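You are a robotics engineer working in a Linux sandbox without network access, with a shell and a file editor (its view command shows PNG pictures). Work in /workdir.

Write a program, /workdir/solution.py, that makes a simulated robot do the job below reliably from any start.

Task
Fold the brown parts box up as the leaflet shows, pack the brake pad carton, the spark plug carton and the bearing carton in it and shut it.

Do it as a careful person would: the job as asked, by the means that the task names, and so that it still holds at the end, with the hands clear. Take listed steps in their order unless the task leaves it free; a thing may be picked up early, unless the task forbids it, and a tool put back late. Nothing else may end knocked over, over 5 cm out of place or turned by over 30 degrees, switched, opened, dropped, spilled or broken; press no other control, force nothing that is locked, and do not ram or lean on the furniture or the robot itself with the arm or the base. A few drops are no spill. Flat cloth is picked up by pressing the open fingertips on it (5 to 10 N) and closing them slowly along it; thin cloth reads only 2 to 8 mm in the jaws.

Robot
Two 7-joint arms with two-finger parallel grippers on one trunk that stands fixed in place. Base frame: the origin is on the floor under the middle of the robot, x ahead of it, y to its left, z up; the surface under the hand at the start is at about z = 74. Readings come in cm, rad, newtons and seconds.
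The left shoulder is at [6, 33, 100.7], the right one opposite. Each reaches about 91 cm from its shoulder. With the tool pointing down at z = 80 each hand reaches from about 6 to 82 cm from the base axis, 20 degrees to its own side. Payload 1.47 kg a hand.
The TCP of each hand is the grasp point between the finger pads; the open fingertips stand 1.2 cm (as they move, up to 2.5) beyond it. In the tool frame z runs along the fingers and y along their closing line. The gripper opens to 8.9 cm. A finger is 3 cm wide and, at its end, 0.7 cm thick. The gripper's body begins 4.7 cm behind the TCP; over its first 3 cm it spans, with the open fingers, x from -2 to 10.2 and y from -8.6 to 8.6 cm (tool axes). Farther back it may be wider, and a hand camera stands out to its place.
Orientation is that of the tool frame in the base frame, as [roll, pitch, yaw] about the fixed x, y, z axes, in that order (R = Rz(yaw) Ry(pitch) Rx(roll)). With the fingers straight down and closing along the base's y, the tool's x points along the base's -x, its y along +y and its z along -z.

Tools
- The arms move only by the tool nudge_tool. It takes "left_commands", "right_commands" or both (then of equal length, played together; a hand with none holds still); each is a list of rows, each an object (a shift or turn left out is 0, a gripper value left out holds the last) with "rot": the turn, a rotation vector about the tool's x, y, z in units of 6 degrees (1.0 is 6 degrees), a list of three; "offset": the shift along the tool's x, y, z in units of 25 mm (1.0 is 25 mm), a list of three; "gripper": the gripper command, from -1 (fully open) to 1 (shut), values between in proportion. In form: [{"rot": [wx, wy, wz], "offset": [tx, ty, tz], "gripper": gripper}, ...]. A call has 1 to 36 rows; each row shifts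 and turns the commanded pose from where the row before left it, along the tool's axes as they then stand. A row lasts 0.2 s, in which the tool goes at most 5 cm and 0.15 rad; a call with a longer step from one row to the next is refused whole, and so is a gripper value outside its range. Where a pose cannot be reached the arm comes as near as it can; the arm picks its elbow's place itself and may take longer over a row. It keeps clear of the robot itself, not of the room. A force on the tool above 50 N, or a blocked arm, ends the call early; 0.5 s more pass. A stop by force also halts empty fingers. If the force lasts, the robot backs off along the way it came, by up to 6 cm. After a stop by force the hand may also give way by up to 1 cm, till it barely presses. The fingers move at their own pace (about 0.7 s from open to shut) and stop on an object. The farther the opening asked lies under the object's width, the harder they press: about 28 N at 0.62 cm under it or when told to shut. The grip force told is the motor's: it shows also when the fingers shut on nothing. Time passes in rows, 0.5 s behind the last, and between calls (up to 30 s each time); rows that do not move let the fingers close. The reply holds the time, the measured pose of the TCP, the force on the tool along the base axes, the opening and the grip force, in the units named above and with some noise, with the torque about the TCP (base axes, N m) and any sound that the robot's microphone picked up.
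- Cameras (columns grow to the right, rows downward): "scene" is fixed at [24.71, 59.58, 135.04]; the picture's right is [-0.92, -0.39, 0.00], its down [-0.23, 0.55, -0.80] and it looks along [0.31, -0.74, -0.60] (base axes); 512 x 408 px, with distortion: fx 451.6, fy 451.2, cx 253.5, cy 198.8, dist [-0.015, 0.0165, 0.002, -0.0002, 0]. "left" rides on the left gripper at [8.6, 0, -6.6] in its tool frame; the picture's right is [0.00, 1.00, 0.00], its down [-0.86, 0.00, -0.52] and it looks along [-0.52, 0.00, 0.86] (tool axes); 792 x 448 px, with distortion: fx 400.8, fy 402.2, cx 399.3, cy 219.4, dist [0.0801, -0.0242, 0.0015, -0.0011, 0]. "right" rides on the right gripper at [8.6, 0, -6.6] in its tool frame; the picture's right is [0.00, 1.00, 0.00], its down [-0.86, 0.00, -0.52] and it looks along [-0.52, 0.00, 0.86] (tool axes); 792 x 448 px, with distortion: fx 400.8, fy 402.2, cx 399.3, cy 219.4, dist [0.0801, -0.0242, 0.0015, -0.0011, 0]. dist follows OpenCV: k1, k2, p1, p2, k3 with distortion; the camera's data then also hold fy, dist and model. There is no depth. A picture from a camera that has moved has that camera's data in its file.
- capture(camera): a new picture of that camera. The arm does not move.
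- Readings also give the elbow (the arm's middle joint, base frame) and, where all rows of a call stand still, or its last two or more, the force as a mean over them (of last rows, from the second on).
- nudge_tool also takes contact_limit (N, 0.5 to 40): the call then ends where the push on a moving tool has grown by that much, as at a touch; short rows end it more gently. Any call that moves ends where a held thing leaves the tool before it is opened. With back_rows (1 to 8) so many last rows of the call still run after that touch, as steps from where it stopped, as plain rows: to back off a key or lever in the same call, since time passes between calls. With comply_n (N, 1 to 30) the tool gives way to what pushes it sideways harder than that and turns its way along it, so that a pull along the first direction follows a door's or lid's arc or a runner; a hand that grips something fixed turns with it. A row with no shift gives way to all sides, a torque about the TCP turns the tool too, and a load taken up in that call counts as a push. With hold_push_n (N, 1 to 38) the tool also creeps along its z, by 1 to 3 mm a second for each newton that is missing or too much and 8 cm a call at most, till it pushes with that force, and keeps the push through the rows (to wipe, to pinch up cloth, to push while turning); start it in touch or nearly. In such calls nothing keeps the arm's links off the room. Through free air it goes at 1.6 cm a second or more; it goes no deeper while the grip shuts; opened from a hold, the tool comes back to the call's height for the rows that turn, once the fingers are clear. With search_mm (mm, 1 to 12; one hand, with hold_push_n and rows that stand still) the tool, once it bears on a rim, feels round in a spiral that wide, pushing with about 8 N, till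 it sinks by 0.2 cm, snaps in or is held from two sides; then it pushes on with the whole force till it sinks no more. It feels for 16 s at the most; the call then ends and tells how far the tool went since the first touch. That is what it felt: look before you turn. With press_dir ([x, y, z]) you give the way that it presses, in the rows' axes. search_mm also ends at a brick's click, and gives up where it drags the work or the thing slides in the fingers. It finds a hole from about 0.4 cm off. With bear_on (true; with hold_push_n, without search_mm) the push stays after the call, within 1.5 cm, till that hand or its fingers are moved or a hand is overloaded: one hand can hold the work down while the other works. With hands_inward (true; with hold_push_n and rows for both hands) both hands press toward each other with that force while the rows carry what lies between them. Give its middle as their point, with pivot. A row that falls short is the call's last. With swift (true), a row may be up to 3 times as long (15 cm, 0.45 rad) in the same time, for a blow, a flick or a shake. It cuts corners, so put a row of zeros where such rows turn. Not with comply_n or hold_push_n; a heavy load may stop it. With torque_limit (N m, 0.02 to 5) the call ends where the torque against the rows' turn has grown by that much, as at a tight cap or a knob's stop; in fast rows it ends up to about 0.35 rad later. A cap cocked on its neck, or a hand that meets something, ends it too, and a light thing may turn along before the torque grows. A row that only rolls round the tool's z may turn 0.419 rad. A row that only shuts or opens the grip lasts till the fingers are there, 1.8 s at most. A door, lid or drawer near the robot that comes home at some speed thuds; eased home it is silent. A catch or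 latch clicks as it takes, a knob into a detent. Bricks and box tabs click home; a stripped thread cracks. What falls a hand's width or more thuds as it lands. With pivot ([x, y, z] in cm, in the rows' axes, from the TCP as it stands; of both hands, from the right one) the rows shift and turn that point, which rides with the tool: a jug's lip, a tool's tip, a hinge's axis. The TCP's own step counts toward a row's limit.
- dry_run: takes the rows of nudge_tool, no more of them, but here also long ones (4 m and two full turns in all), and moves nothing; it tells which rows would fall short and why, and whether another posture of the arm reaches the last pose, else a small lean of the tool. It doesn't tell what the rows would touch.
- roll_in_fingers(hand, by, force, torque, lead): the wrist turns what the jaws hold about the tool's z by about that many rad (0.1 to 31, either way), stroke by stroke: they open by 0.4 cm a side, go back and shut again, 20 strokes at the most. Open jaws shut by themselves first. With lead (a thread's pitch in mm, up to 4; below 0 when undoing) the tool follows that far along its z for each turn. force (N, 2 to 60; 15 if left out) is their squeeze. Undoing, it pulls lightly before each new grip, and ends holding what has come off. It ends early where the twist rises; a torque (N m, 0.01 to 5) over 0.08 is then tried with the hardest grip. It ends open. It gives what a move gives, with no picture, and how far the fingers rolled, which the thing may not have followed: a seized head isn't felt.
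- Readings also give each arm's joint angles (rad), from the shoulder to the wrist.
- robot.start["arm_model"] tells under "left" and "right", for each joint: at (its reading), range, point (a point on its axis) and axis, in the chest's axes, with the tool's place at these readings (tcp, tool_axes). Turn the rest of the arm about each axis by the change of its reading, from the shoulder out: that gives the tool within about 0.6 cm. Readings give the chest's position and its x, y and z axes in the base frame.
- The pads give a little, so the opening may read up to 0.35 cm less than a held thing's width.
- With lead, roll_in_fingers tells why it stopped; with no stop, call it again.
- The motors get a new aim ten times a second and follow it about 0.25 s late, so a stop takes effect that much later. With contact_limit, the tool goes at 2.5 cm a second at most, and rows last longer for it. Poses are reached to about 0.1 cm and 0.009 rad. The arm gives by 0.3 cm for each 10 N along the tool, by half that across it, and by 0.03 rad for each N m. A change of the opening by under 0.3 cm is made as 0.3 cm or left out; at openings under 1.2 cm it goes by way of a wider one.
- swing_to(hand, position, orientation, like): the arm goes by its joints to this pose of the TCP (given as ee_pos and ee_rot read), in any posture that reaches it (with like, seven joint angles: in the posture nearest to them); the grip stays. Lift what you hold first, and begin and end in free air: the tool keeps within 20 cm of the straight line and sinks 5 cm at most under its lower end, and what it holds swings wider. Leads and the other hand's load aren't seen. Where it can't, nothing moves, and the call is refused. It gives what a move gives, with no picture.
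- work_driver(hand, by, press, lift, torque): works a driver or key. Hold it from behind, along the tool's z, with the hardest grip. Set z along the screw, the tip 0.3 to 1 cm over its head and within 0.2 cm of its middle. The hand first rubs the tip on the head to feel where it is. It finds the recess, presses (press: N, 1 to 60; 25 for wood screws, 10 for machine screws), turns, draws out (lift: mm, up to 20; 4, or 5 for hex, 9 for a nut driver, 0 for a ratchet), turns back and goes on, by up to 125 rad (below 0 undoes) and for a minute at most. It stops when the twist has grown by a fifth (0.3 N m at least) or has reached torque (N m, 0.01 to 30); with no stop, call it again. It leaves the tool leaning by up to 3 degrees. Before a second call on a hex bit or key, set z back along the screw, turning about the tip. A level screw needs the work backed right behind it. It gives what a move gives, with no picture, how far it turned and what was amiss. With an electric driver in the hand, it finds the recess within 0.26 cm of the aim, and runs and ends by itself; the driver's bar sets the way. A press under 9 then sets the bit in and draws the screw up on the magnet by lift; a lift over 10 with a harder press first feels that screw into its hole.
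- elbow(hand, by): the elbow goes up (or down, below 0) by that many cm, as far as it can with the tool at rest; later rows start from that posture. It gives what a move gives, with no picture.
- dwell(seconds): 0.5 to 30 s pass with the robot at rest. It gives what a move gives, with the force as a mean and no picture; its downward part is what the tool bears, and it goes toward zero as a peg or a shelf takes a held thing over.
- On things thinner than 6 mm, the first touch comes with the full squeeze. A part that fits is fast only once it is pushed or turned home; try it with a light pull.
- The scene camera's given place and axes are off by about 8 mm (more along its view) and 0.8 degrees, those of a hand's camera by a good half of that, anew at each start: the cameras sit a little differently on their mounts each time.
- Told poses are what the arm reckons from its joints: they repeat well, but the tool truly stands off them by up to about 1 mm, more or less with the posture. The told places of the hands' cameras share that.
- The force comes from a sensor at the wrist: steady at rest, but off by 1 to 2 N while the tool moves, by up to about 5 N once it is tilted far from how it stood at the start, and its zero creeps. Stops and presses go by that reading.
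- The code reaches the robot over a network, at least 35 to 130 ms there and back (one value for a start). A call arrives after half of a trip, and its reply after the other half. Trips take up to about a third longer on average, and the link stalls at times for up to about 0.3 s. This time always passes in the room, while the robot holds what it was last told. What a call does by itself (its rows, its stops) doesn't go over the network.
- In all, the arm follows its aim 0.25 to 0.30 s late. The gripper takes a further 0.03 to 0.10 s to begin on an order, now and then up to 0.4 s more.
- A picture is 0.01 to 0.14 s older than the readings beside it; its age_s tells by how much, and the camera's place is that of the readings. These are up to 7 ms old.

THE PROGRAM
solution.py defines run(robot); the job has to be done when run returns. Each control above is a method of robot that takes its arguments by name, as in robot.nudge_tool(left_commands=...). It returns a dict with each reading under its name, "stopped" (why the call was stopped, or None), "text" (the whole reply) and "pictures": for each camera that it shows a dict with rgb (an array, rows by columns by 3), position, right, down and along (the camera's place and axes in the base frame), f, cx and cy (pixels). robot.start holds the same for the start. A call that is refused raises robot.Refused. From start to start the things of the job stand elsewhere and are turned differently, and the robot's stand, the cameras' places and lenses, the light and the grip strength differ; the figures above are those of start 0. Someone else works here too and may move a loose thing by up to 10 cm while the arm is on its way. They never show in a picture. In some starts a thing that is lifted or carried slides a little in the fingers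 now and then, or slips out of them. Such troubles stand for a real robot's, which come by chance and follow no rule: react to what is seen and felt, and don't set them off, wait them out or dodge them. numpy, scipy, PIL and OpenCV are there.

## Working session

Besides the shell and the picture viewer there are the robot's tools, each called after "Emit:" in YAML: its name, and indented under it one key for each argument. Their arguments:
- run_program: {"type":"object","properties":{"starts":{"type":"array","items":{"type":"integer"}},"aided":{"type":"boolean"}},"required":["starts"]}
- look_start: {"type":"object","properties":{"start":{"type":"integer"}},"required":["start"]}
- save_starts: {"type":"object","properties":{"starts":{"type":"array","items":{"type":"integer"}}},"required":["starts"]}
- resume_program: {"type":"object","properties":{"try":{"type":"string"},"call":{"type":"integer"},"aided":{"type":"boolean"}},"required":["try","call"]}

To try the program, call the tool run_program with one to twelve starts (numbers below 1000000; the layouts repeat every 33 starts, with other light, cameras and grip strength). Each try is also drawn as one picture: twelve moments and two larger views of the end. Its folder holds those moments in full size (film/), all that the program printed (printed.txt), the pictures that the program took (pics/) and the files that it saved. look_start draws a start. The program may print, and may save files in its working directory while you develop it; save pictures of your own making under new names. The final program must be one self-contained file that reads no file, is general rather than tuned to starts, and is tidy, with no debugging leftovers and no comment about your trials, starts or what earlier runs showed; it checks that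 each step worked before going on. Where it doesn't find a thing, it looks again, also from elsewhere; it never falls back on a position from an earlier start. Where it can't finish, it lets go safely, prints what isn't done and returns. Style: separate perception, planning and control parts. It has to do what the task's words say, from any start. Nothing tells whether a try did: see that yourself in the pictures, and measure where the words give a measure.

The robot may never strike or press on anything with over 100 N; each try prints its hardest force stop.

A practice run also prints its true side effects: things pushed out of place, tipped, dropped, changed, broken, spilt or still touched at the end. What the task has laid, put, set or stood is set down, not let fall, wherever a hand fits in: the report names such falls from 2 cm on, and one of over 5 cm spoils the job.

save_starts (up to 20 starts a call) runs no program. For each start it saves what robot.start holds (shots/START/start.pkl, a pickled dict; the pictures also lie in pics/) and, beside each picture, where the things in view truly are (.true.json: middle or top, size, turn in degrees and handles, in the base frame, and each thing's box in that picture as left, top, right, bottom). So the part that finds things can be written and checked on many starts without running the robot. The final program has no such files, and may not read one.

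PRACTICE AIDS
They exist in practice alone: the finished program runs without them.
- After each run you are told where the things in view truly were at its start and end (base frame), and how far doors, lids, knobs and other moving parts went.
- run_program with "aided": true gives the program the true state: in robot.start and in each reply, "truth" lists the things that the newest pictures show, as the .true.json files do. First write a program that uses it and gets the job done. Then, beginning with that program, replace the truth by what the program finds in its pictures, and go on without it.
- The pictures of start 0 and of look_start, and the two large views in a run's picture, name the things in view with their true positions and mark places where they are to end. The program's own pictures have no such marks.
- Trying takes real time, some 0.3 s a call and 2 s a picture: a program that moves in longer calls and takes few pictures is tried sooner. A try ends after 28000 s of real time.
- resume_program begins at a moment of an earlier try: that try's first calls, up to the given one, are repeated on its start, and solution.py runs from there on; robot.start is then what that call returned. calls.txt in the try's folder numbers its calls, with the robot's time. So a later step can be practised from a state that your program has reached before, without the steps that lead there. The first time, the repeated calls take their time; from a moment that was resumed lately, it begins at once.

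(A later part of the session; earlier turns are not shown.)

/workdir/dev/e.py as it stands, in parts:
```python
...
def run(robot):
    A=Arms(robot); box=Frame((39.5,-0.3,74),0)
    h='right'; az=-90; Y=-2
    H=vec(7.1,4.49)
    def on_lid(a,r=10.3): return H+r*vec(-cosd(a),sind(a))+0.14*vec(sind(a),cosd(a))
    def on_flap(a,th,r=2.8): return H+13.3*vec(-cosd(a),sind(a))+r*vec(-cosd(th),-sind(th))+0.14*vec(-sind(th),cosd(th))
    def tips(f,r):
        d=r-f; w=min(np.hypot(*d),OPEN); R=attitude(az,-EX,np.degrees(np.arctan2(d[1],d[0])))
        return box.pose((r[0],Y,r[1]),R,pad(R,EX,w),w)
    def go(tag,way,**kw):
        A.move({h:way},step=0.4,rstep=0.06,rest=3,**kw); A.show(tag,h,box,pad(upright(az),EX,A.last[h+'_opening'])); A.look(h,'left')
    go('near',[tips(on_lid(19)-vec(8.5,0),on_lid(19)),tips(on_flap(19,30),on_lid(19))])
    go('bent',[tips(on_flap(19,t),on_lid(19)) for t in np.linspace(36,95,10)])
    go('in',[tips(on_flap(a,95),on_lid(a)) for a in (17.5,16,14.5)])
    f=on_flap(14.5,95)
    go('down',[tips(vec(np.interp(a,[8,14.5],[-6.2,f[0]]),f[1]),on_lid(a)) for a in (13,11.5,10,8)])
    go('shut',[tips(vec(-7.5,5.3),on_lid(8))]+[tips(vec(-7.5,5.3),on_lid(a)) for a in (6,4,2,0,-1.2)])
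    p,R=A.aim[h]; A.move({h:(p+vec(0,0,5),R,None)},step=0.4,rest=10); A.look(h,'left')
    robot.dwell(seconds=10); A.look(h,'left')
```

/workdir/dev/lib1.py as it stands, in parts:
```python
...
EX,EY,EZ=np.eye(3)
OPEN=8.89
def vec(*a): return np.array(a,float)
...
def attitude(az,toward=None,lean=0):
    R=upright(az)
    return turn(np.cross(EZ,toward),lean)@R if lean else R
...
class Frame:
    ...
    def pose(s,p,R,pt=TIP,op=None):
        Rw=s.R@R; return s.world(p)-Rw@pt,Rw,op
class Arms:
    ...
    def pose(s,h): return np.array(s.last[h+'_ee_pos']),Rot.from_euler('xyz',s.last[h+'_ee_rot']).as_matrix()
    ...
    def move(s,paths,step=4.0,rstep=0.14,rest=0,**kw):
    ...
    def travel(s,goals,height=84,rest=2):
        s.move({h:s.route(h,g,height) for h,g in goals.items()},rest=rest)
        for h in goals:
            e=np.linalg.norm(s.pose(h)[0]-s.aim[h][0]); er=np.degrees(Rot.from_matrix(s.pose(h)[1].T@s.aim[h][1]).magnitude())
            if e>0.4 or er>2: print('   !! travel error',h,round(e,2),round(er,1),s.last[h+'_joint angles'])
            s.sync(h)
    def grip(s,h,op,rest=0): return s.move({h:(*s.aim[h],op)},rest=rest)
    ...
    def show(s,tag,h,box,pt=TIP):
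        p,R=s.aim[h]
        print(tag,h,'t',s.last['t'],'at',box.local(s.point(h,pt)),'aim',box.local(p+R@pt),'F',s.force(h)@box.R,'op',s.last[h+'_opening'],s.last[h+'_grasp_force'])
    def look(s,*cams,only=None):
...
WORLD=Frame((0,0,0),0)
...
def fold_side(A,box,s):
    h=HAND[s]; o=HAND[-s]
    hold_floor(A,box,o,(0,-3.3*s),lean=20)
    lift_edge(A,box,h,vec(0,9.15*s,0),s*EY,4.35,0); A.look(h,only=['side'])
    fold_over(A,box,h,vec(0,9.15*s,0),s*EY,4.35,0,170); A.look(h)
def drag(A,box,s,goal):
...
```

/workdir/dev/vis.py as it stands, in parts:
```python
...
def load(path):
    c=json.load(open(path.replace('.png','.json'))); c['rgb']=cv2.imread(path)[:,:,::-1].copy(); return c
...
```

View /tmp/m.png

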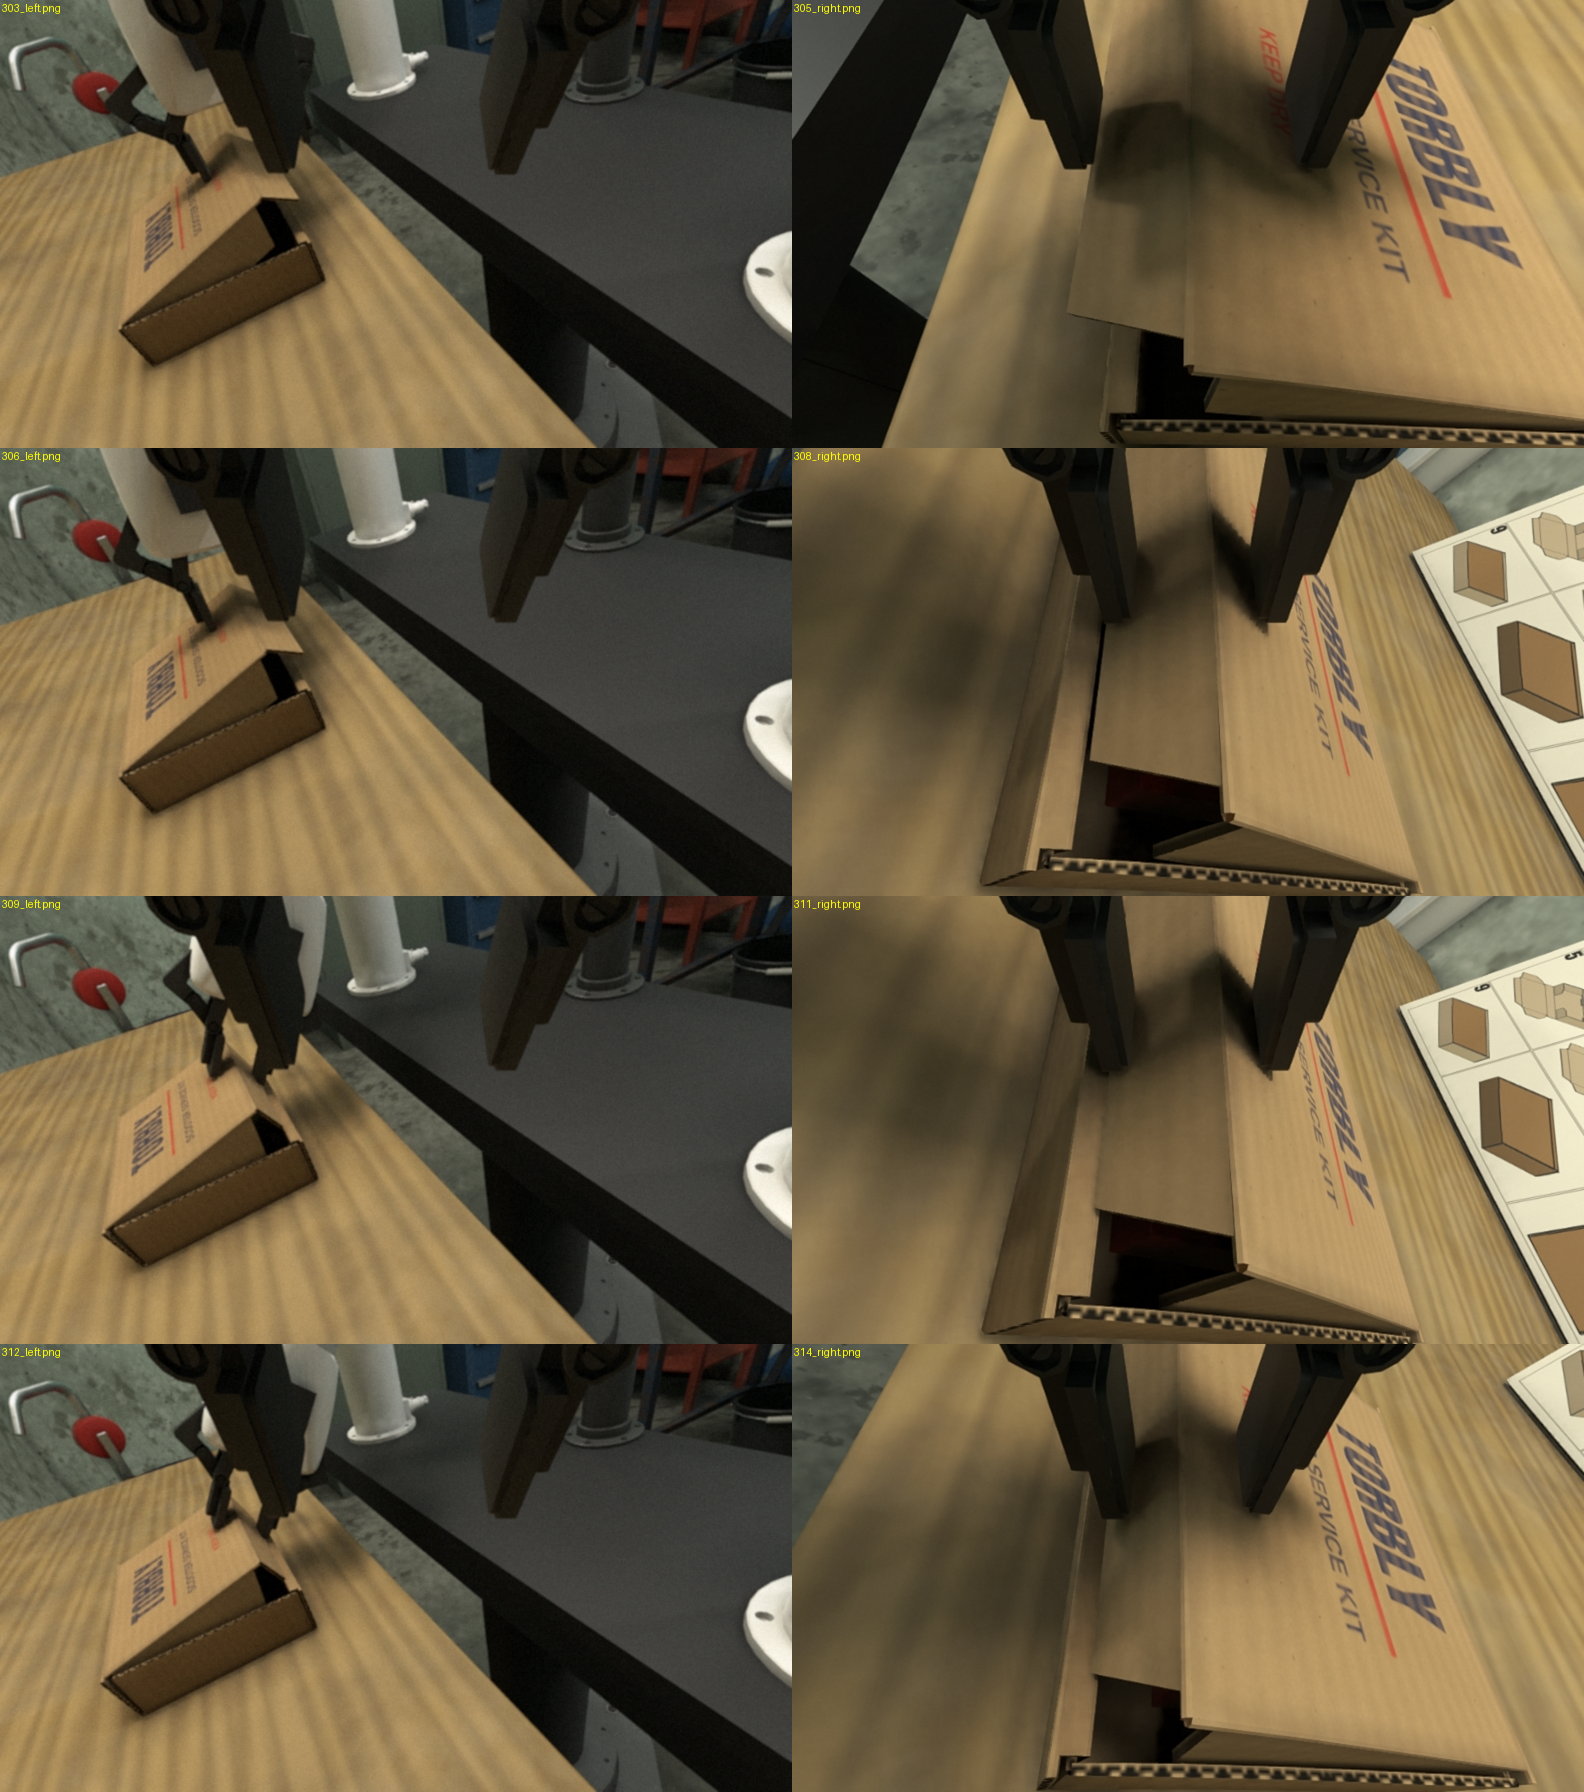

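```bash
cd /workdir; python3 - <<'E'
s=open('dev/e.py').read()
s=s.replace("    go('near'","""    Rb=attitude(0,EY,25)
    A.travel({'left':box.pose((9.6,0.5,1.2),Rb,op=0)},height=90); A.move({'left':box.pose((8.75,0.5,1.2),Rb)},step=0.3,rest=2); A.show('stop','left',box)
    go('near'""").replace("A.look(h,'left')","A.look(h)")
s=s.replace("    p,R=A.aim[h]; A.move({h:(p+vec(0,0,5),R,None)},step=0.4,rest=10); A.look(h)","""    A.grip(h,6,rest=2); p,R=A.aim[h]; A.move({h:(p+vec(0,0,5),R,None)},step=0.4,rest=10); A.look(h)
    A.move({'left':[box.pose((10,0.5,1.2),Rb),box.pose((10,0.5,8),Rb)]},step=1); A.travel({'left':WORLD.pose((30,26,92),attitude(60,EY,25),op=OPEN)},height=90); A.look('left')""")
open('dev/e.py','w').write(s)
E
cat dev/lib1.py dev/e.py > solution.py
```

```text
(no output)
```

Emit:
resume_program:
  try: "028_start12"
  call: 252
  aided: true

```text
start 12: the program ran to its end; ended at 506 s after 20 calls; force stops 0; side effects: none; picture: runs/030_start12/film.png
truly, at the start (base frame, cm): brown parts box middle [48.0, -3.3, 74.1], turned -92.0 degrees; brake pad carton middle [39.2, -27.3, 75.3], turned -164.0 degrees; brown parts box inside top [48.2, -3.3, 74.3], turned -92.0 degrees; spark plug carton middle [40.3, 28.3, 75.2], turned -103.0 degrees; bearing carton middle [48.7, 30.6, 75.0], turned -104.0 degrees; brown parts box right side middle [47.6, -14.6, 74.1], turned to 0.0 degrees (shut 90.0, open 0.0); brown parts box left side middle [48.5, 8.0, 74.1], turned to 0.0 degrees (shut 90.0, open 0.0); brown parts box left front ear middle [39.0, 8.4, 74.1], turned to -0.0 degrees (shut 90.0, open 0.0); brown parts box right front ear middle [38.0, -14.2, 74.1], turned to -0.0 degrees (shut 90.0, open 0.0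); brown parts box front wall middle [38.7, -2.9, 74.1], turned to -0.0 degrees (shut 90.0, open 0.0); brown parts box wall top middle [36.2, -2.8, 74.1], turned to -0.0 degrees (shut 90.0, open 0.0); brown parts box right back ear middle [56.8, -15.0, 74.1], turned to 0.0 degrees (shut 90.0, open 0.0); brown parts box left back ear middle [57.8, 7.6, 74.1], turned to 0.0 degrees (shut 90.0, open 0.0); brown parts box inner wall middle [33.8, -2.7, 74.1], turned to 0.0 degrees (shut 90.0, open 0.0); brown parts box back wall middle [57.3, -3.7, 74.1], turned to -0.0 degrees (shut 90.0, open 0.0); brown parts box right lid wing middle [66.0, -14.4, 74.1], turned to 0.0 degrees (shut 90.0, open 0.0)
truly, at the end (base frame, cm): brown parts box middle [39.3, -0.4, 74.1], turned -89.0 degrees; brown parts box inside top [39.4, -0.4, 74.3], turned -89.0 degrees; brown parts box wall top middle [32.4, -0.4, 78.5], turned to 81.7 degrees (shut 90.0, open 0.0); brown parts box lid middle [40.0, -0.4, 78.2], turned to 94.6 degrees (shut 90.0, open 0.0); brown parts box inner wall middle [32.8, -0.4, 76.4], turned to 97.3 degrees (shut 90.0, open 0.0); brown parts box lid flap middle [33.3, -0.4, 76.3], turned to 85.0 degrees (shut 90.0, open 0.0); brown parts box front wall middle [32.1, -0.4, 76.3], turned to 89.4 degrees (shut 90.0, open 0.0); brown parts box right front ear middle [32.5, -6.9, 76.3], turned to 89.5 degrees (shut 90.0, open 0.0); brown parts box right lid wing middle [39.9, -9.1, 76.6], turned to 89.4 degrees (shut 90.0, open 0.0); brown parts box right side middle [39.4, -9.5, 76.3], turned to 90.0 degrees (shut 90.0, open 0.0); brown parts box left lid wing middle [39.7, 8.4, 76.6], turned to 88.6 degrees (shut 90.0, open 0.0); brown parts box left side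 middle [39.2, 8.8, 76.3], turned to 89.8 degrees (shut 90.0, open 0.0); brown parts box back wall middle [46.5, -0.3, 76.3], turned to 87.3 degrees (shut 90.0, open 0.0)
truly, parts that move: brown parts box right side turns from 90 (shut) to 0 (open) degrees: 0 at the start, 0 to 90.1 on the way, 90 at the end; brown parts box left side turns from 90 (shut) to 0 (open) degrees: 0 at the start, 0 to 89.9 on the way, 89.8 at the end; brown parts box left front ear turns from 90 (shut) to 0 (open) degrees: -0 at the start, -0 to -0 on the way, -0 at the end; brown parts box right front ear turns from 90 (shut) to 0 (open) degrees: -0 at the start, -0 to 89.5 on the way, 89.5 at the end; brown parts box front wall turns from 90 (shut) to 0 (open) degrees: -0 at the start, -0 to 89.4 on the way, 89.4 at the end; brown parts box wall top turns from 90 (shut) to 0 (open) degrees: -0 at the start, -0 to 81.7 on the way, 81.7 at the end; brown parts box right back ear turns from 90 (shut) to 0 (open) degrees: 0 at the start, 0 to 92.9 on the way, 92.9 at the end; brown parts box left back ear turns from 90 (shut) to 0 (open) degrees: 0 at the start, 0 to 93.2 on the way, 90.6 at the end
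op left t 464.6 at [8.71 0.54 1.23] aim [8.75 0.5  1.2 ] F [0.6 1.  0.2] op 0.0 21.1
near right t 466.9 at [-2.62 -1.97  7.92] aim [-2.61 -2.    7.97] F [-0.7 -0.2  0.8] op 5.36 0.3
   look {BOX: ([39.4, -0.3, 74.1], -90.0, 0), back wall: 90.5, lid flap: 60.8, Lback ear: 93.2, wall top: 81.6, lid: 70.3, inner wall: 97.3, front wall: 89.4, Rback ear: 92.9, Rfront ear: 89.5, Rlid wing: 89.5, Llid wing: 88.6, Lside: 89.9, Rside: 90.1}
bent right t 472.5 at [-2.68 -2.    7.97] aim [-2.58 -2.    7.99] F [-4.2  0.6 -0.4] op 3.44 1.2
   look {BOX: ([39.4, -0.4, 74.1], -90.0, 0), back wall: 88.9, lid flap: 108.2, wall top: 81.6, Lback ear: 93.2, inner wall: 97.3, lid: 72.5, front wall: 89.4, Rfront ear: 89.5, Rback ear: 92.9, Rlid wing: 89.5, Rside: 90.1, Llid wing: 88.6, Lside: 89.9}
in right t 474.6 at [-2.9  -1.98  7.11] aim [-2.89 -2.    7.15] F [-4.2  0.1 -0.3] op 3.44 1.0
   look {BOX: ([39.4, -0.4, 74.1], -90.0, 0), back wall: 89.5, lid flap: 108.0, wall top: 81.6, Lback ear: 93.2, inner wall: 97.3, front wall: 89.4, lid: 76.2, Rfront ear: 89.5, Rback ear: 92.9, Rlid wing: 89.5, Rside: 90.1, Llid wing: 88.6, Lside: 89.9}
down right t 477.6 at [-3.02 -1.97  6.05] aim [-3.05 -2.    6.08] F [-1.4  0.   0.2] op 3.36 1.2
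   look {BOX: ([39.4, -0.4, 74.1], -90.0, 0), back wall: 88.7, lid flap: 93.7, wall top: 81.6, Lback ear: 93.2, inner wall: 97.3, front wall: 89.4, lid: 82.8, Rfront ear: 89.5, Rback ear: 92.9, Rlid wing: 89.5, Rside: 90.1, Llid wing: 88.6, Lside: 89.9}
shut right t 481.4 at [-3.3  -2.01  4.4 ] aim [-3.28 -2.    4.41] F [-0.1 -0.7  0.7] op 4.24 0.1
   look {BOX: ([39.3, -0.4, 74.1], -89.0, 0), back wall: 88.0, wall top: 81.6, inner wall: 97.3, lid flap: 85.6, front wall: 89.4, Lback ear: 93.2, lid: 94.1, Rfront ear: 89.5, Rlid wing: 89.5, Rside: 90.1, Llid wing: 88.6, Lside: 89.9}
   look {BOX: ([39.3, -0.4, 74.1], -89.0, 0), back wall: 87.7, Lback ear: 93.2, wall top: 81.7, lid: 94.2, inner wall: 97.3, lid flap: 85.5, front wall: 89.4, Rfront ear: 89.5, Llid wing: 88.6, Lside: 89.8, Rlid wing: 89.4, Rside: 90.0}
   look {BOX: ([39.3, -0.4, 74.1], -89.0, 0), wall top: 81.7, lid: 94.6, inner wall: 97.3, lid flap: 85.0, front wall: 89.4, Rfront ear: 89.5, Rlid wing: 89.4, Rside: 90.0, Llid wing: 88.6, Lside: 89.8, back wall: 87.3}
   look {BOX: ([39.3, -0.4, 74.1], -89.0, 0), wall top: 81.7, lid: 94.6, inner wall: 97.3, lid flap: 85.0, front wall: 89.4, Rfront ear: 89.5, Rlid wing: 89.4, Rside: 90.0, Llid wing: 88.6, Lside: 89.8, back wall: 87.3}
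```

View /workdir/runs/030_start12/film.png

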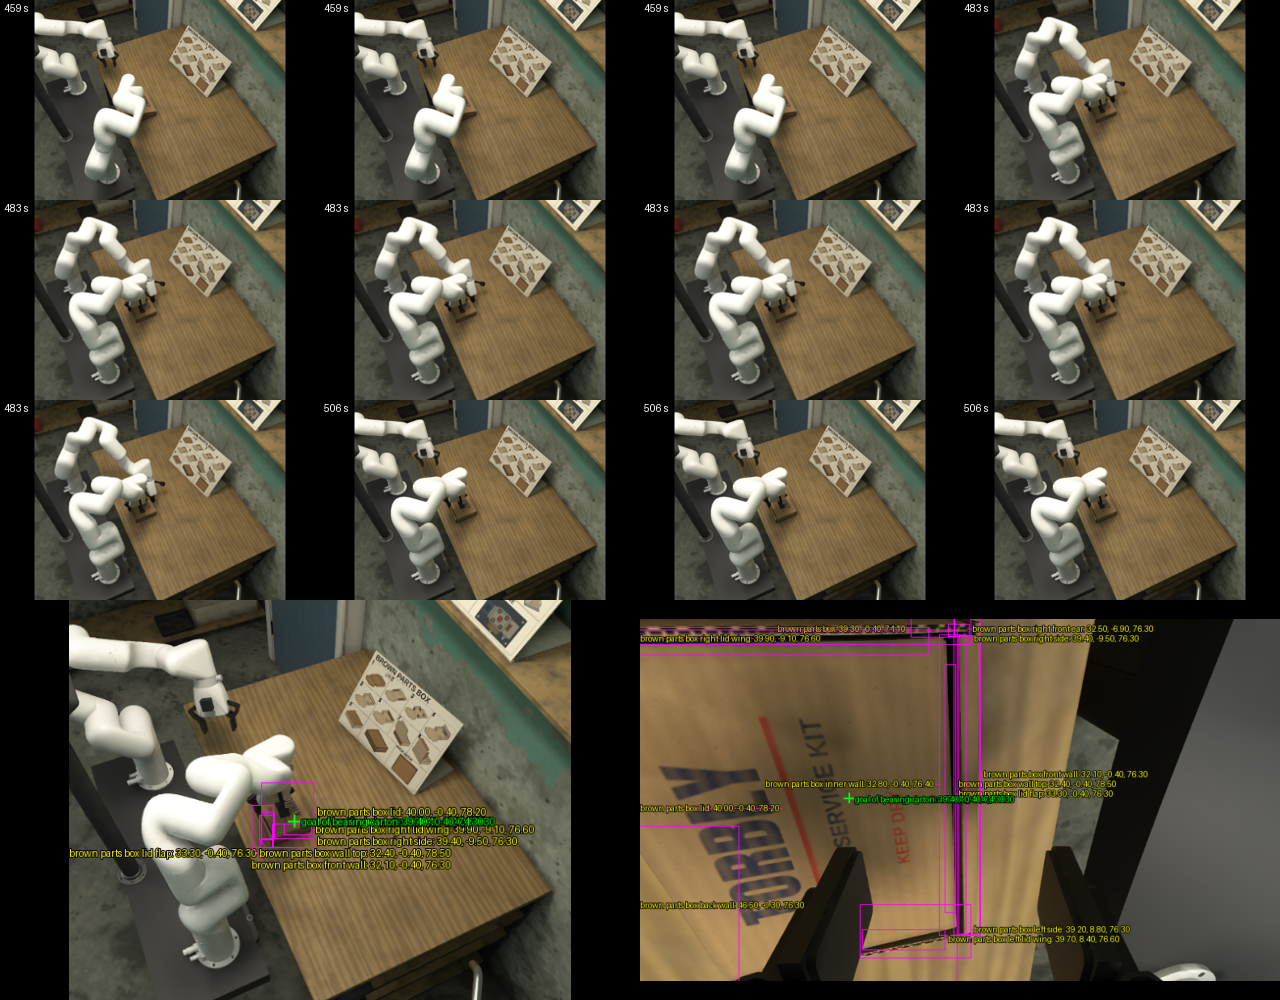

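```bash
cd /workdir; python3 - <<'E'
import json,glob,numpy as np,pickle
for s in range(20):
    T={}
    for f in sorted(glob.glob('shots/%d/pics/*.true.json'%s)):
        d=json.load(open(f))
        for t in (d if isinstance(d,list) else d.get('things',d)): T[t['name']]=t
    b=T['brown parts box']; yaw=(b['yaw']+90+90)%180-90; o=np.array(b['centre'][:2]); a=np.radians(yaw); R=np.array([[np.cos(a),-np.sin(a)],[np.sin(a),np.cos(a)]])
    out='%2d box %5.1f %5.1f %4.0f |'%(s,*o,yaw)
    for n in ('brake pad carton','spark plug carton','bearing carton','box leaflet'):
        if n in T:
            c=np.array(T[n]['centre'][:2]); l=(c-o)@R
            out+=' %s (%3.0f,%3.0f) L(%3.0f,%3.0f) %4.0f|'%(n[:3],*c,*l,(T[n]['yaw']-yaw+90)%180-90)
        else: out+=' %s ?|'%n[:3]
    print(out)
print(T.get('box leaflet'))
E
```

```text
 0 box  50.7 -11.0  -11 | bra ( 46,-38) L(  1,-28)  -52| spa ( 42, 13) L(-13, 22)  -20| bea ( 54, 20) L( -3, 31)  -76| box ?|
 1 box  48.6  14.8  -12 | bra ( 49,-22) L(  8,-36)  -66| spa ( 43, 37) L(-10, 21)  -16| bea ( 54, 35) L(  1, 21)  -81| box ?|
 2 box  56.1  -3.1    5 | bra ( 44,-35) L(-15,-30)  -60| spa ( 43, 19) L(-11, 23)   33| bea ( 52, 17) L( -3, 20)   77| box ?|
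 3 box  50.5  -0.3   16 | bra ( 50,-28) L( -9,-27)   76| spa ( 44, 28) L(  2, 29)   76| bea ( 51, 26) L(  8, 26)   84| box ?|
 4 box  52.6  -9.4  -37 | bra ( 46,-44) L( 16,-32)   49| spa ( 42, 11) L(-21, 10)   71| bea ( 52, 13) L(-14, 18)  -48| box ?|
 5 box  52.8  -1.6  -30 | bra ( 50,-22) L(  8,-19)  -77| spa ( 47, 26) L(-19, 21)   28| bea ( 58, 30) L(-11, 29)  -41| box ?|
 6 box  48.7  -8.4   13 | bra ( 55,-43) L( -1,-35)   81| spa ( 50, 14) L(  6, 21)  -55| bea ( 59, 14) L( 15, 20)   69| box ?|
 7 box  58.1   1.1   10 | bra ( 55,-20) L( -7,-21)  -14| spa ( 50, 23) L( -4, 23)    2| bea ( 59, 29) L(  6, 27)  -89| box ?|
 8 box  56.1   3.0    9 | bra ( 55,-26) L( -6,-29)   89| spa ( 47, 22) L( -6, 20)   -3| bea ( 57, 25) L(  5, 22)   86| box ?|
 9 box  58.1  -5.7   28 | bra ( 59,-37) L(-14,-28)  -66| spa ( 60, 18) L( 13, 20)   68| bea ( 68, 19) L( 20, 17)   59| box ?|
10 box  55.3  -9.1   -7 | bra ( 57,-33) L(  5,-24)  -40| spa ( 54, 13) L( -4, 22)  -59| bea ( 62, 19) L(  3, 29)  -73| box ?|
11 box  59.6  -5.7  -26 | bra ( 55,-28) L(  6,-22)   50| spa ( 52, 17) L(-17, 17)   61| bea ( 64, 23) L( -9, 28)  -78| box ?|
12 box  48.0  -3.3   -2 | bra ( 39,-27) L( -8,-24)   18| spa ( 40, 28) L( -9, 31)   79| bea ( 49, 31) L( -0, 34)   78| box ?|
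13 box  51.0 -12.4  -28 | bra ( 46,-38) L(  7,-26)   50| spa ( 43, 22) L(-23, 27)   80| bea ( 53, 17) L(-12, 27)  -62| box ?|
14 box  45.5  -0.8   33 | bra ( 50,-28) L(-11,-25)  -18| spa ( 45, 27) L( 15, 24)  -45| bea ( 55, 25) L( 22, 17)   54| box ?|
15 box  49.9   2.0  -31 | bra ( 47,-33) L( 16,-31)   -2| spa ( 43, 24) L(-17, 16)   73| bea ( 52, 23) L( -9, 20)  -69| box ?|
16 box  51.1   2.2  -26 | bra ( 51,-23) L( 11,-23)  -36| spa ( 49, 27) L(-13, 21)   -8| bea ( 58, 28) L( -5, 26)  -63| box ?|
17 box  47.6  -5.5  -22 | bra ( 51,-31) L( 13,-22)  -40| spa ( 50, 14) L( -5, 19)   25| bea ( 59, 17) L(  2, 25)  -76| box ?|
18 box  45.4  -8.1   -6 | bra ( 50,-30) L(  6,-21)    2| spa ( 45, 26) L( -4, 34)   36| bea ( 54, 22) L(  6, 31)  -83| box ?|
19 box  57.1  -6.5   -9 | bra ( 55,-41) L(  3,-34)   78| spa ( 47, 11) L(-13, 16)    5| bea ( 57, 15) L( -3, 21)   86| box ?|
None
```

```bash
cd /workdir; ls runs; ls runs/020_start12; for r in runs/*; do echo $r $(wc -l < $r/calls.txt); done; cat runs/020_start12/printed.txt | cut -c1-220
```

```text
002_start0
003_start0
004_start0
005_start0
006_start0
007_start10
007_start12
007_start2
007_start8
008_start12
009_start12
010_start12
011_start12
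012_start12
013_start12
014_start12
015_start12
016_start12
017_start12
018_start12
019_start12
020_start12
021_start12
022_start12
023_start12
024_start12
025_start12
026_start12
027_start12
028_start12
029_start12
030_start12
calls.txt
film
film.png
pics
printed.txt
solution.py
runs/002_start0 20
runs/003_start0 48
runs/004_start0 51
runs/005_start0 31
runs/006_start0 51
runs/007_start10 30
runs/007_start12 30
runs/007_start2 30
runs/007_start8 28
runs/008_start12 57
runs/009_start12 50
runs/010_start12 20
runs/011_start12 66
runs/012_start12 52
runs/013_start12 80
runs/014_start12 72
runs/015_start12 94
runs/016_start12 128
runs/017_start12 75
runs/018_start12 108
runs/019_start12 108
runs/020_start12 115
runs/021_start12 175
runs/022_start12 210
runs/023_start12 241
runs/024_start12 246
runs/025_start12 279
runs/026_start12 164
runs/027_start12 229
runs/028_start12 256
runs/029_start12 273
runs/030_start12 272
   look {wall top: 98.4, inner wall: 13.7, front wall: 90.6, Lfront ear: 90.0, Lside: 90.1, Rfront ear: 90.0, Rside: 90.2}
sq left t 192.7 at [-4.16  2.88  2.22] aim [-4.25  3.    2.2 ] F [ 2.   -0.29  5.9 ] op 3.08 1.3
   look {wall top: 98.5, inner wall: 36.7, front wall: 90.6, Lfront ear: 90.0, Lside: 90.2, Rfront ear: 90.0, Rside: 90.2}
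sq left t 194.5 at [-4.49  2.96  1.41] aim [-4.55  3.    1.5 ] F [ 1.6  -0.29  4.3 ] op 3.08 1.8
   look {wall top: 98.3, inner wall: 45.1, front wall: 90.6, Lfront ear: 90.0, Lside: 90.2, Rfront ear: 90.0, Rside: 90.2}
sq left t 196.3 at [-4.65  3.01  0.64] aim [-4.55  3.    0.8 ] F [0.7 0.3 3.9] op 2.96 1.9
   look {inner wall: 53.0, front wall: 90.5, wall top: 98.1, Lfront ear: 90.0, Lside: 90.2, Rfront ear: 90.0, Rside: 90.2}
sq left t 197.9 at [-5.19  3.02  0.58] aim [-5.15  3.    0.7 ] F [0.99 1.11 5.1 ] op 2.6 9.0
   look {inner wall: 58.8, front wall: 89.6, wall top: 97.3, Lfront ear: 89.6, Lside: 90.2, Rfront ear: 89.6, Rside: 90.2}
sq left t 200.1 at [-5.88  3.    0.58] aim [-5.85  3.    0.7 ] F [1.   0.31 4.4 ] op 2.28 16.4
   look {inner wall: 72.3, front wall: 88.7, wall top: 88.8, Lfront ear: 89.5, Lside: 89.0, Rfront ear: 89.5, Rside: 89.0}
sq left t 201.9 at [-7.19  2.96  0.7 ] aim [-7.15  3.    0.7 ] F [0.2 0.  6. ] op 1.36 18.9
   look {inner wall: 104.1, front wall: 89.4, wall top: 70.3, Lfront ear: 89.6, Lside: 88.0, Rfront ear: 89.6, Rside: 88.0}
   look {BOX: ([39.4, -0.2, 74.2], -90.0, 0), Rside: 88.5, Lside: 88.5, Rback ear: 73.7, Lback ear: 75.0, Rfront ear: 89.5, Lfront ear: 89.5, wall top: 78.7, inner wall: 100.2, front wall: 89.4}
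```

```bash
cd /workdir; ls -la dev; for r in 011 012 013 014 015 016 017; do echo == $r; cat runs/$r*/printed.txt | cut -c1-170 | head -14; done
```

```text
total 48
drwxr-xr-x 2 agent agent  4096 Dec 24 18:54 .
drwxr-xr-x 7 agent agent  4096 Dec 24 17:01 ..
-rw-r--r-- 1 agent agent  1629 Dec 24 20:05 e.py
-rw-r--r-- 1 agent agent   896 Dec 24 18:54 ik.py
-rw-r--r-- 1 agent agent  5898 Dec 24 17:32 lib0.py
-rw-r--r-- 1 agent agent 15869 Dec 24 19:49 lib1.py
-rw-r--r-- 1 agent agent  1041 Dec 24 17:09 mont.py
-rw-r--r-- 1 agent agent  1378 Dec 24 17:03 vis.py
== 011
box [48.   -3.35 74.  ] -2.503139779584899
bear left t 10.8 at [1.85 3.99 0.34] cmd [1.85 3.99 0.34] F [ 1.75 -1.02 26.5 ] op 0.0 21.9
TRIAL 0 3 4 12
down right t 14.3 at [  0.04 -14.18   0.07] cmd [  0.   -14.2    0.05] F [0.39 0.32 1.2 ] op 8.88 0.1
edge right t 16.4 at [ -0.03 -13.4    0.06] cmd [  0.  -13.4   0.1] F [0.  0.  0.2] op 8.88 0.1
edge right t 17.9 at [ -0.02 -13.36   0.07] cmd [  0.   -13.09   0.1 ] F [-1.81 -4.48  1.2 ] op 8.88 0.0
top right t 19.5 at [ -0.  -13.    0.9] cmd [ -0.   -13.01   0.95] F [ 0.11 -0.2   0.  ] op 8.88 0.0
   dF [0.3  0.11 0.1 ]
   look {'BOX': ([48.0, -3.3, 74.1], -92.0, 0)}
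TRIAL 20 3 4 12
down right t 26.3 at [  0.01 -14.13   0.05] cmd [  0.   -14.2   -0.05] F [-0.79 -0.13  3.2 ] op 8.88 0.3
edge right t 28.4 at [ -0.02 -13.39   0.06] cmd [  0.   -13.4    0.08] F [-0.6  -0.03 -0.3 ] op 8.88 0.0
edge right t 29.9 at [ -0.02 -13.34   0.07] cmd [ -0.   -13.14   0.08] F [-1.98 -2.69  0.1 ] op 8.88 0.1
edge right t 31.1 at [  0.   -13.36   0.07] cmd [  0.   -13.06   0.08] F [-1.21 -4.46  0.6 ] op 8.88 0.3
== 012
box [48.   -3.35 74.  ] -2.503139779584899
bear left t 10.6 at [1.81 4.03 0.34] cmd [1.81 4.03 0.34] F [ 0.33  1.52 42.3 ] op 0.0 20.8
TRIAL 0 3 15 32
down right t 15.4 at [  0.03 -14.17   0.05] cmd [  0.   -14.2   -0.05] F [0.28 0.41 1.8 ] op 8.88 0.0
edge right t 18.1 at [ -0.04 -13.35   0.04] cmd [  0.   -12.7   -0.08] F [-0.77 -9.84  4.7 ] op 8.92 0.3
edge right t 19.6 at [ -0.04 -13.34   0.04] cmd [ -0.   -12.32  -0.08] F [ -2.54 -15.13   7.1 ] op 8.92 0.7
top right t 22.4 at [ -0.04 -12.88   1.81] cmd [ -0.   -11.84   1.87] F [ -0.59 -16.24   2.4 ] op 8.92 0.5
   dF [ -0.5  -16.04   2.1 ]
   look {'BOX': ([48.0, -3.3, 74.1], -92.0, 0), 'right side': 24.7}
   look {'BOX': ([48.0, -3.3, 74.1], -92.0, 0), 'right side': 7.3}
low right t 27.1 at [  0.   -14.33   0.38] cmd [  0.   -14.35   0.35] F [0.5  0.02 0.6 ] op 8.88 0.1
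in right t 29.1 at [  0.05 -13.18   0.33] cmd [ -0.   -12.85   0.35] F [-0.28 -5.12  0.5 ] op 8.88 0.4
   look {'BOX': ([48.0, -3.3, 74.1], -92.0, 0), 'right side': 7.9}
in right t 31.3 at [  0.08 -12.59   0.91] cmd [ -0.   -12.15   1.  ] F [ 0.55 -5.78 -0.7 ] op 8.92 0.2
== 013
rest 63.9
to 120 wait 0 dF [-0.07 -3.01  1.7 ] angle 116.7
   rest 66.1
to 120 wait 0 dF [-0.46 -3.12  1.8 ] angle 116.8
   rest 67.3
to 120 wait 30 dF [ 0.72 -2.77  0.9 ] angle 116.9
   dF waited [ 0.62 -2.68  1.  ] angle 116.9
   rest 68.9
to 140 wait 0 dF [-1.12 -4.15  3.9 ] angle 135.3
   rest 75.2
to 160 wait 0 dF [ -4.29 -11.7    9.7 ] angle 144.2
   rest 80.9
to 172 wait 0 dF [ -5.64 -12.96  15.2 ] angle 150.7
   rest 85.7
== 014
box [48.   -3.35 74.  ] -2.5
bear left t 11.6 at [-0.02  4.1   0.33] aim [-0.02  4.1   0.33] F [-0.39 -2.42 40.7 ] op 0.0 21.7
edge right t 21.1 at [  0.01 -13.33   0.03] aim [  0.   -12.32  -0.08] F [ -1.88 -14.2    5.5 ] op 8.92 0.6
top right t 24.5 at [  0.03 -12.28   2.73] aim [  0.   -11.27   2.65] F [ -1.7  -13.69   5.7 ] op 8.92 0.8
   look {Rside: 15.6}
over right t 35.7 at [ 0.12 -6.94  2.32] aim [-0.   -6.82  2.03] F [-0.68 -2.83  4.2 ] op 8.92 0.8
   look {Rside: 134.6}
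   look {BOX: ([48.0, -3.2, 74.1], -92.0, 0), Rside: 73.2, Rback ear: -0.8, Rfront ear: -0.8}
   look {BOX: ([47.4, -2.8, 74.1], -92.0, 0), Rside: 73.1, Rback ear: -0.8, Rfront ear: -0.8}
box [47.45 -2.75 74.  ] -2.2
pinch right t 47.2 at [ 0.1  -9.17  1.61] aim [ 0.1  -9.17  1.58] F [-1.08 -0.54  2.7 ] op 0.28 25.0
   look {BOX: ([39.9, 0.0, 74.2], -90.0, 0), Rside: 73.3, Rback ear: -0.8, Rfront ear: -0.8}
box [39.9   0.05 74.  ] 0.0
bear right t 59.0 at [-0.11 -4.35  0.34] aim [-0.11 -4.35  0.34] F [-1.8  2.6 41.1] op 0.0 22.8
== 015
under right t 146.8 at [-15.26  -2.5   -1.57] aim [-15.2  -2.5  -1.6] F [-3.6 -0.1 -1.7] op 8.88 0.1
   look {front wall: 1.4, Lside: 68.9, Rfront ear: 74.6, Lfront ear: 75.7, Rside: 71.1}
arc20 right t 150.2 at [-14.33  -2.56   2.73] aim [-14.29  -2.5    2.74] F [-3.1 -0.8 -2.5] op 8.88 0.4
   look {inner wall: 6.9, Lside: 68.8, wall top: 8.2, front wall: 19.7, Rfront ear: 74.6, Lfront ear: 75.7, Rside: 71.1}
arc50 right t 152.7 at [-12.06  -2.57   5.99] aim [-12.04  -2.5    5.96] F [-3.8 -0.3 -1.8] op 8.88 0.4
   look {Lside: 68.7, inner wall: 6.8, wall top: 8.0, Rfront ear: 74.6, front wall: 45.0, Lfront ear: 75.7, Rside: 71.1}
arc75 right t 155.1 at [-9.19 -2.6   7.57] aim [-9.12 -2.5   7.48] F [-2.8  1.  -1.9] op 8.88 0.5
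   look {Lside: 68.7, inner wall: 6.2, wall top: 7.3, Lfront ear: 80.8, Rfront ear: 80.9, front wall: 69.7, Rside: 69.0}
arc92 right t 157.5 at [-6.94 -2.57  7.81] aim [-6.88 -2.5   7.74] F [-3.1  0.4 -1.5] op 8.88 0.2
   look {Lside: 68.6, inner wall: 5.7, wall top: 6.8, Lfront ear: 88.3, front wall: 87.0, Rfront ear: 88.3, Rside: 69.0}
top115 right t 159.5 at [-5.72 -2.53  7.57] aim [-5.65 -2.5   7.4 ] F [-3.2  0.6  0.9] op 8.88 0.4
   look {Lside: 68.6, inner wall: 5.9, wall top: 7.8, Lfront ear: 106.1, Rfront ear: 106.4, front wall: 96.0, Rside: 69.0}
top140 right t 161.6 at [-4.66 -2.54  6.75] aim [-4.55 -2.5   6.56] F [-4.4  0.2  1.9] op 9.0 1.7
   look {Lside: 68.4, inner wall: 11.0, Lfront ear: 132.3, wall top: 14.6, Rfront ear: 129.0, front wall: 101.6, Rside: 66.9}
== 016
[ 4.9  3.8 -2.4]
top140 right t 177.9 at [-3.71 -2.41  7.08] aim [-3.95 -2.5   6.72] F [ 0.5 -1.1  6. ] op 0.0 22.5
   look {inner wall: 13.0, Lside: 68.0, wall top: 58.5, front wall: 79.1, Rfront ear: 101.5, Rside: 65.6}
top170 right t 180.2 at [-2.55 -2.25  5.81] aim [-3.02 -2.5   5.19] F [ 2.1 -1.4 12.5] op 0.0 22.2
   look {inner wall: 18.6, Lside: 73.1, wall top: 54.6, front wall: 93.6, Rfront ear: 124.2, Rside: 72.6}
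top195 right t 182.4 at [-2.2  -2.27  5.2 ] aim [-2.91 -2.5   3.71] F [-2.  -7.6 35.5] op 0.0 22.4
   look {inner wall: 36.5, Lside: 76.4, wall top: 42.4, front wall: 97.8, Rfront ear: 131.5, Rside: 76.4}
   >> 184.0 stopped in row 5 (right hand): the force on the tool passed its limit at 59 N (the readings are from after the stop); the commanded pose is now the measured o
top215 right t 184.0 at [-2.06 -2.17  5.36] aim [-2.06 -2.17  5.36] F [-2.9 -2.1  7.3] op 0.0 22.1
   look {inner wall: 30.1, Lside: 76.6, wall top: 47.6, front wall: 96.8, Rfront ear: 128.4, Rside: 76.8}
   >> 185.5 stopped in row 4 (right hand): the force on the tool passed its limit at 65 N (the readings are from after the stop); the commanded pose is now the measured o
   look {inner wall: 31.1, Lside: 77.1, wall top: 47.1, front wall: 96.4, Rfront ear: 126.0, Rside: 77.3}
[-1.7  0.6 -1.6]
ast right t 194.2 at [-7.51 -2.51  2.3 ] aim [-7.4 -2.5  2.6] F [-2.6 -0.7 -2. ] op 3.84 2.1
== 017
box [48.   -3.35 74.  ] -2.5
bear left t 11.6 at [-0.13  3.39  0.32] aim [-0.13  3.39  0.32] F [-1.24 -1.36 41.4 ] op 0.0 22.6
edge right t 21.1 at [ -0.06 -13.33   0.02] aim [ -0.   -12.32  -0.08] F [ -0.76 -14.75   4.5 ] op 8.92 0.4
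top right t 24.5 at [ -0.05 -12.19   2.83] aim [  0.   -11.27   2.66] F [ -1.97 -14.4    6.9 ] op 8.92 0.7
   look {Rside: 16.8}
over right t 34.7 at [ 0.07 -6.28  1.58] aim [ 0.  -6.   0.7] F [-4.73 -8.51 15.  ] op 4.16 4.6
   look {Rside: 153.8, Rback ear: -52.6, Rfront ear: -52.7}
   look {BOX: ([48.1, -3.2, 74.1], -92.0, 0), Rside: 81.2, Rback ear: -31.1, Rfront ear: -31.1}
   look {BOX: ([47.9, -3.1, 74.1], -92.0, 0), Rside: 81.2, Rback ear: -31.1, Rfront ear: -31.1}
box [47.85 -3.15 74.  ] -2.2
pinch right t 47.5 at [-0.03 -9.15  1.6 ] aim [-0.02 -9.13  1.6 ] F [-0.1 -0.   0.1] op 0.28 24.7
   look {BOX: ([40.0, 0.0, 74.2], -90.0, 0), Rside: 81.3, Rback ear: -31.1, Rfront ear: -31.0}
box [40.05 -0.05 74.  ] -0.3
bear right t 59.3 at [-0.29 -3.51  0.34] aim [-0.29 -3.51  0.34] F [-1.63  5.79 40.1 ] op 0.0 21.0
```

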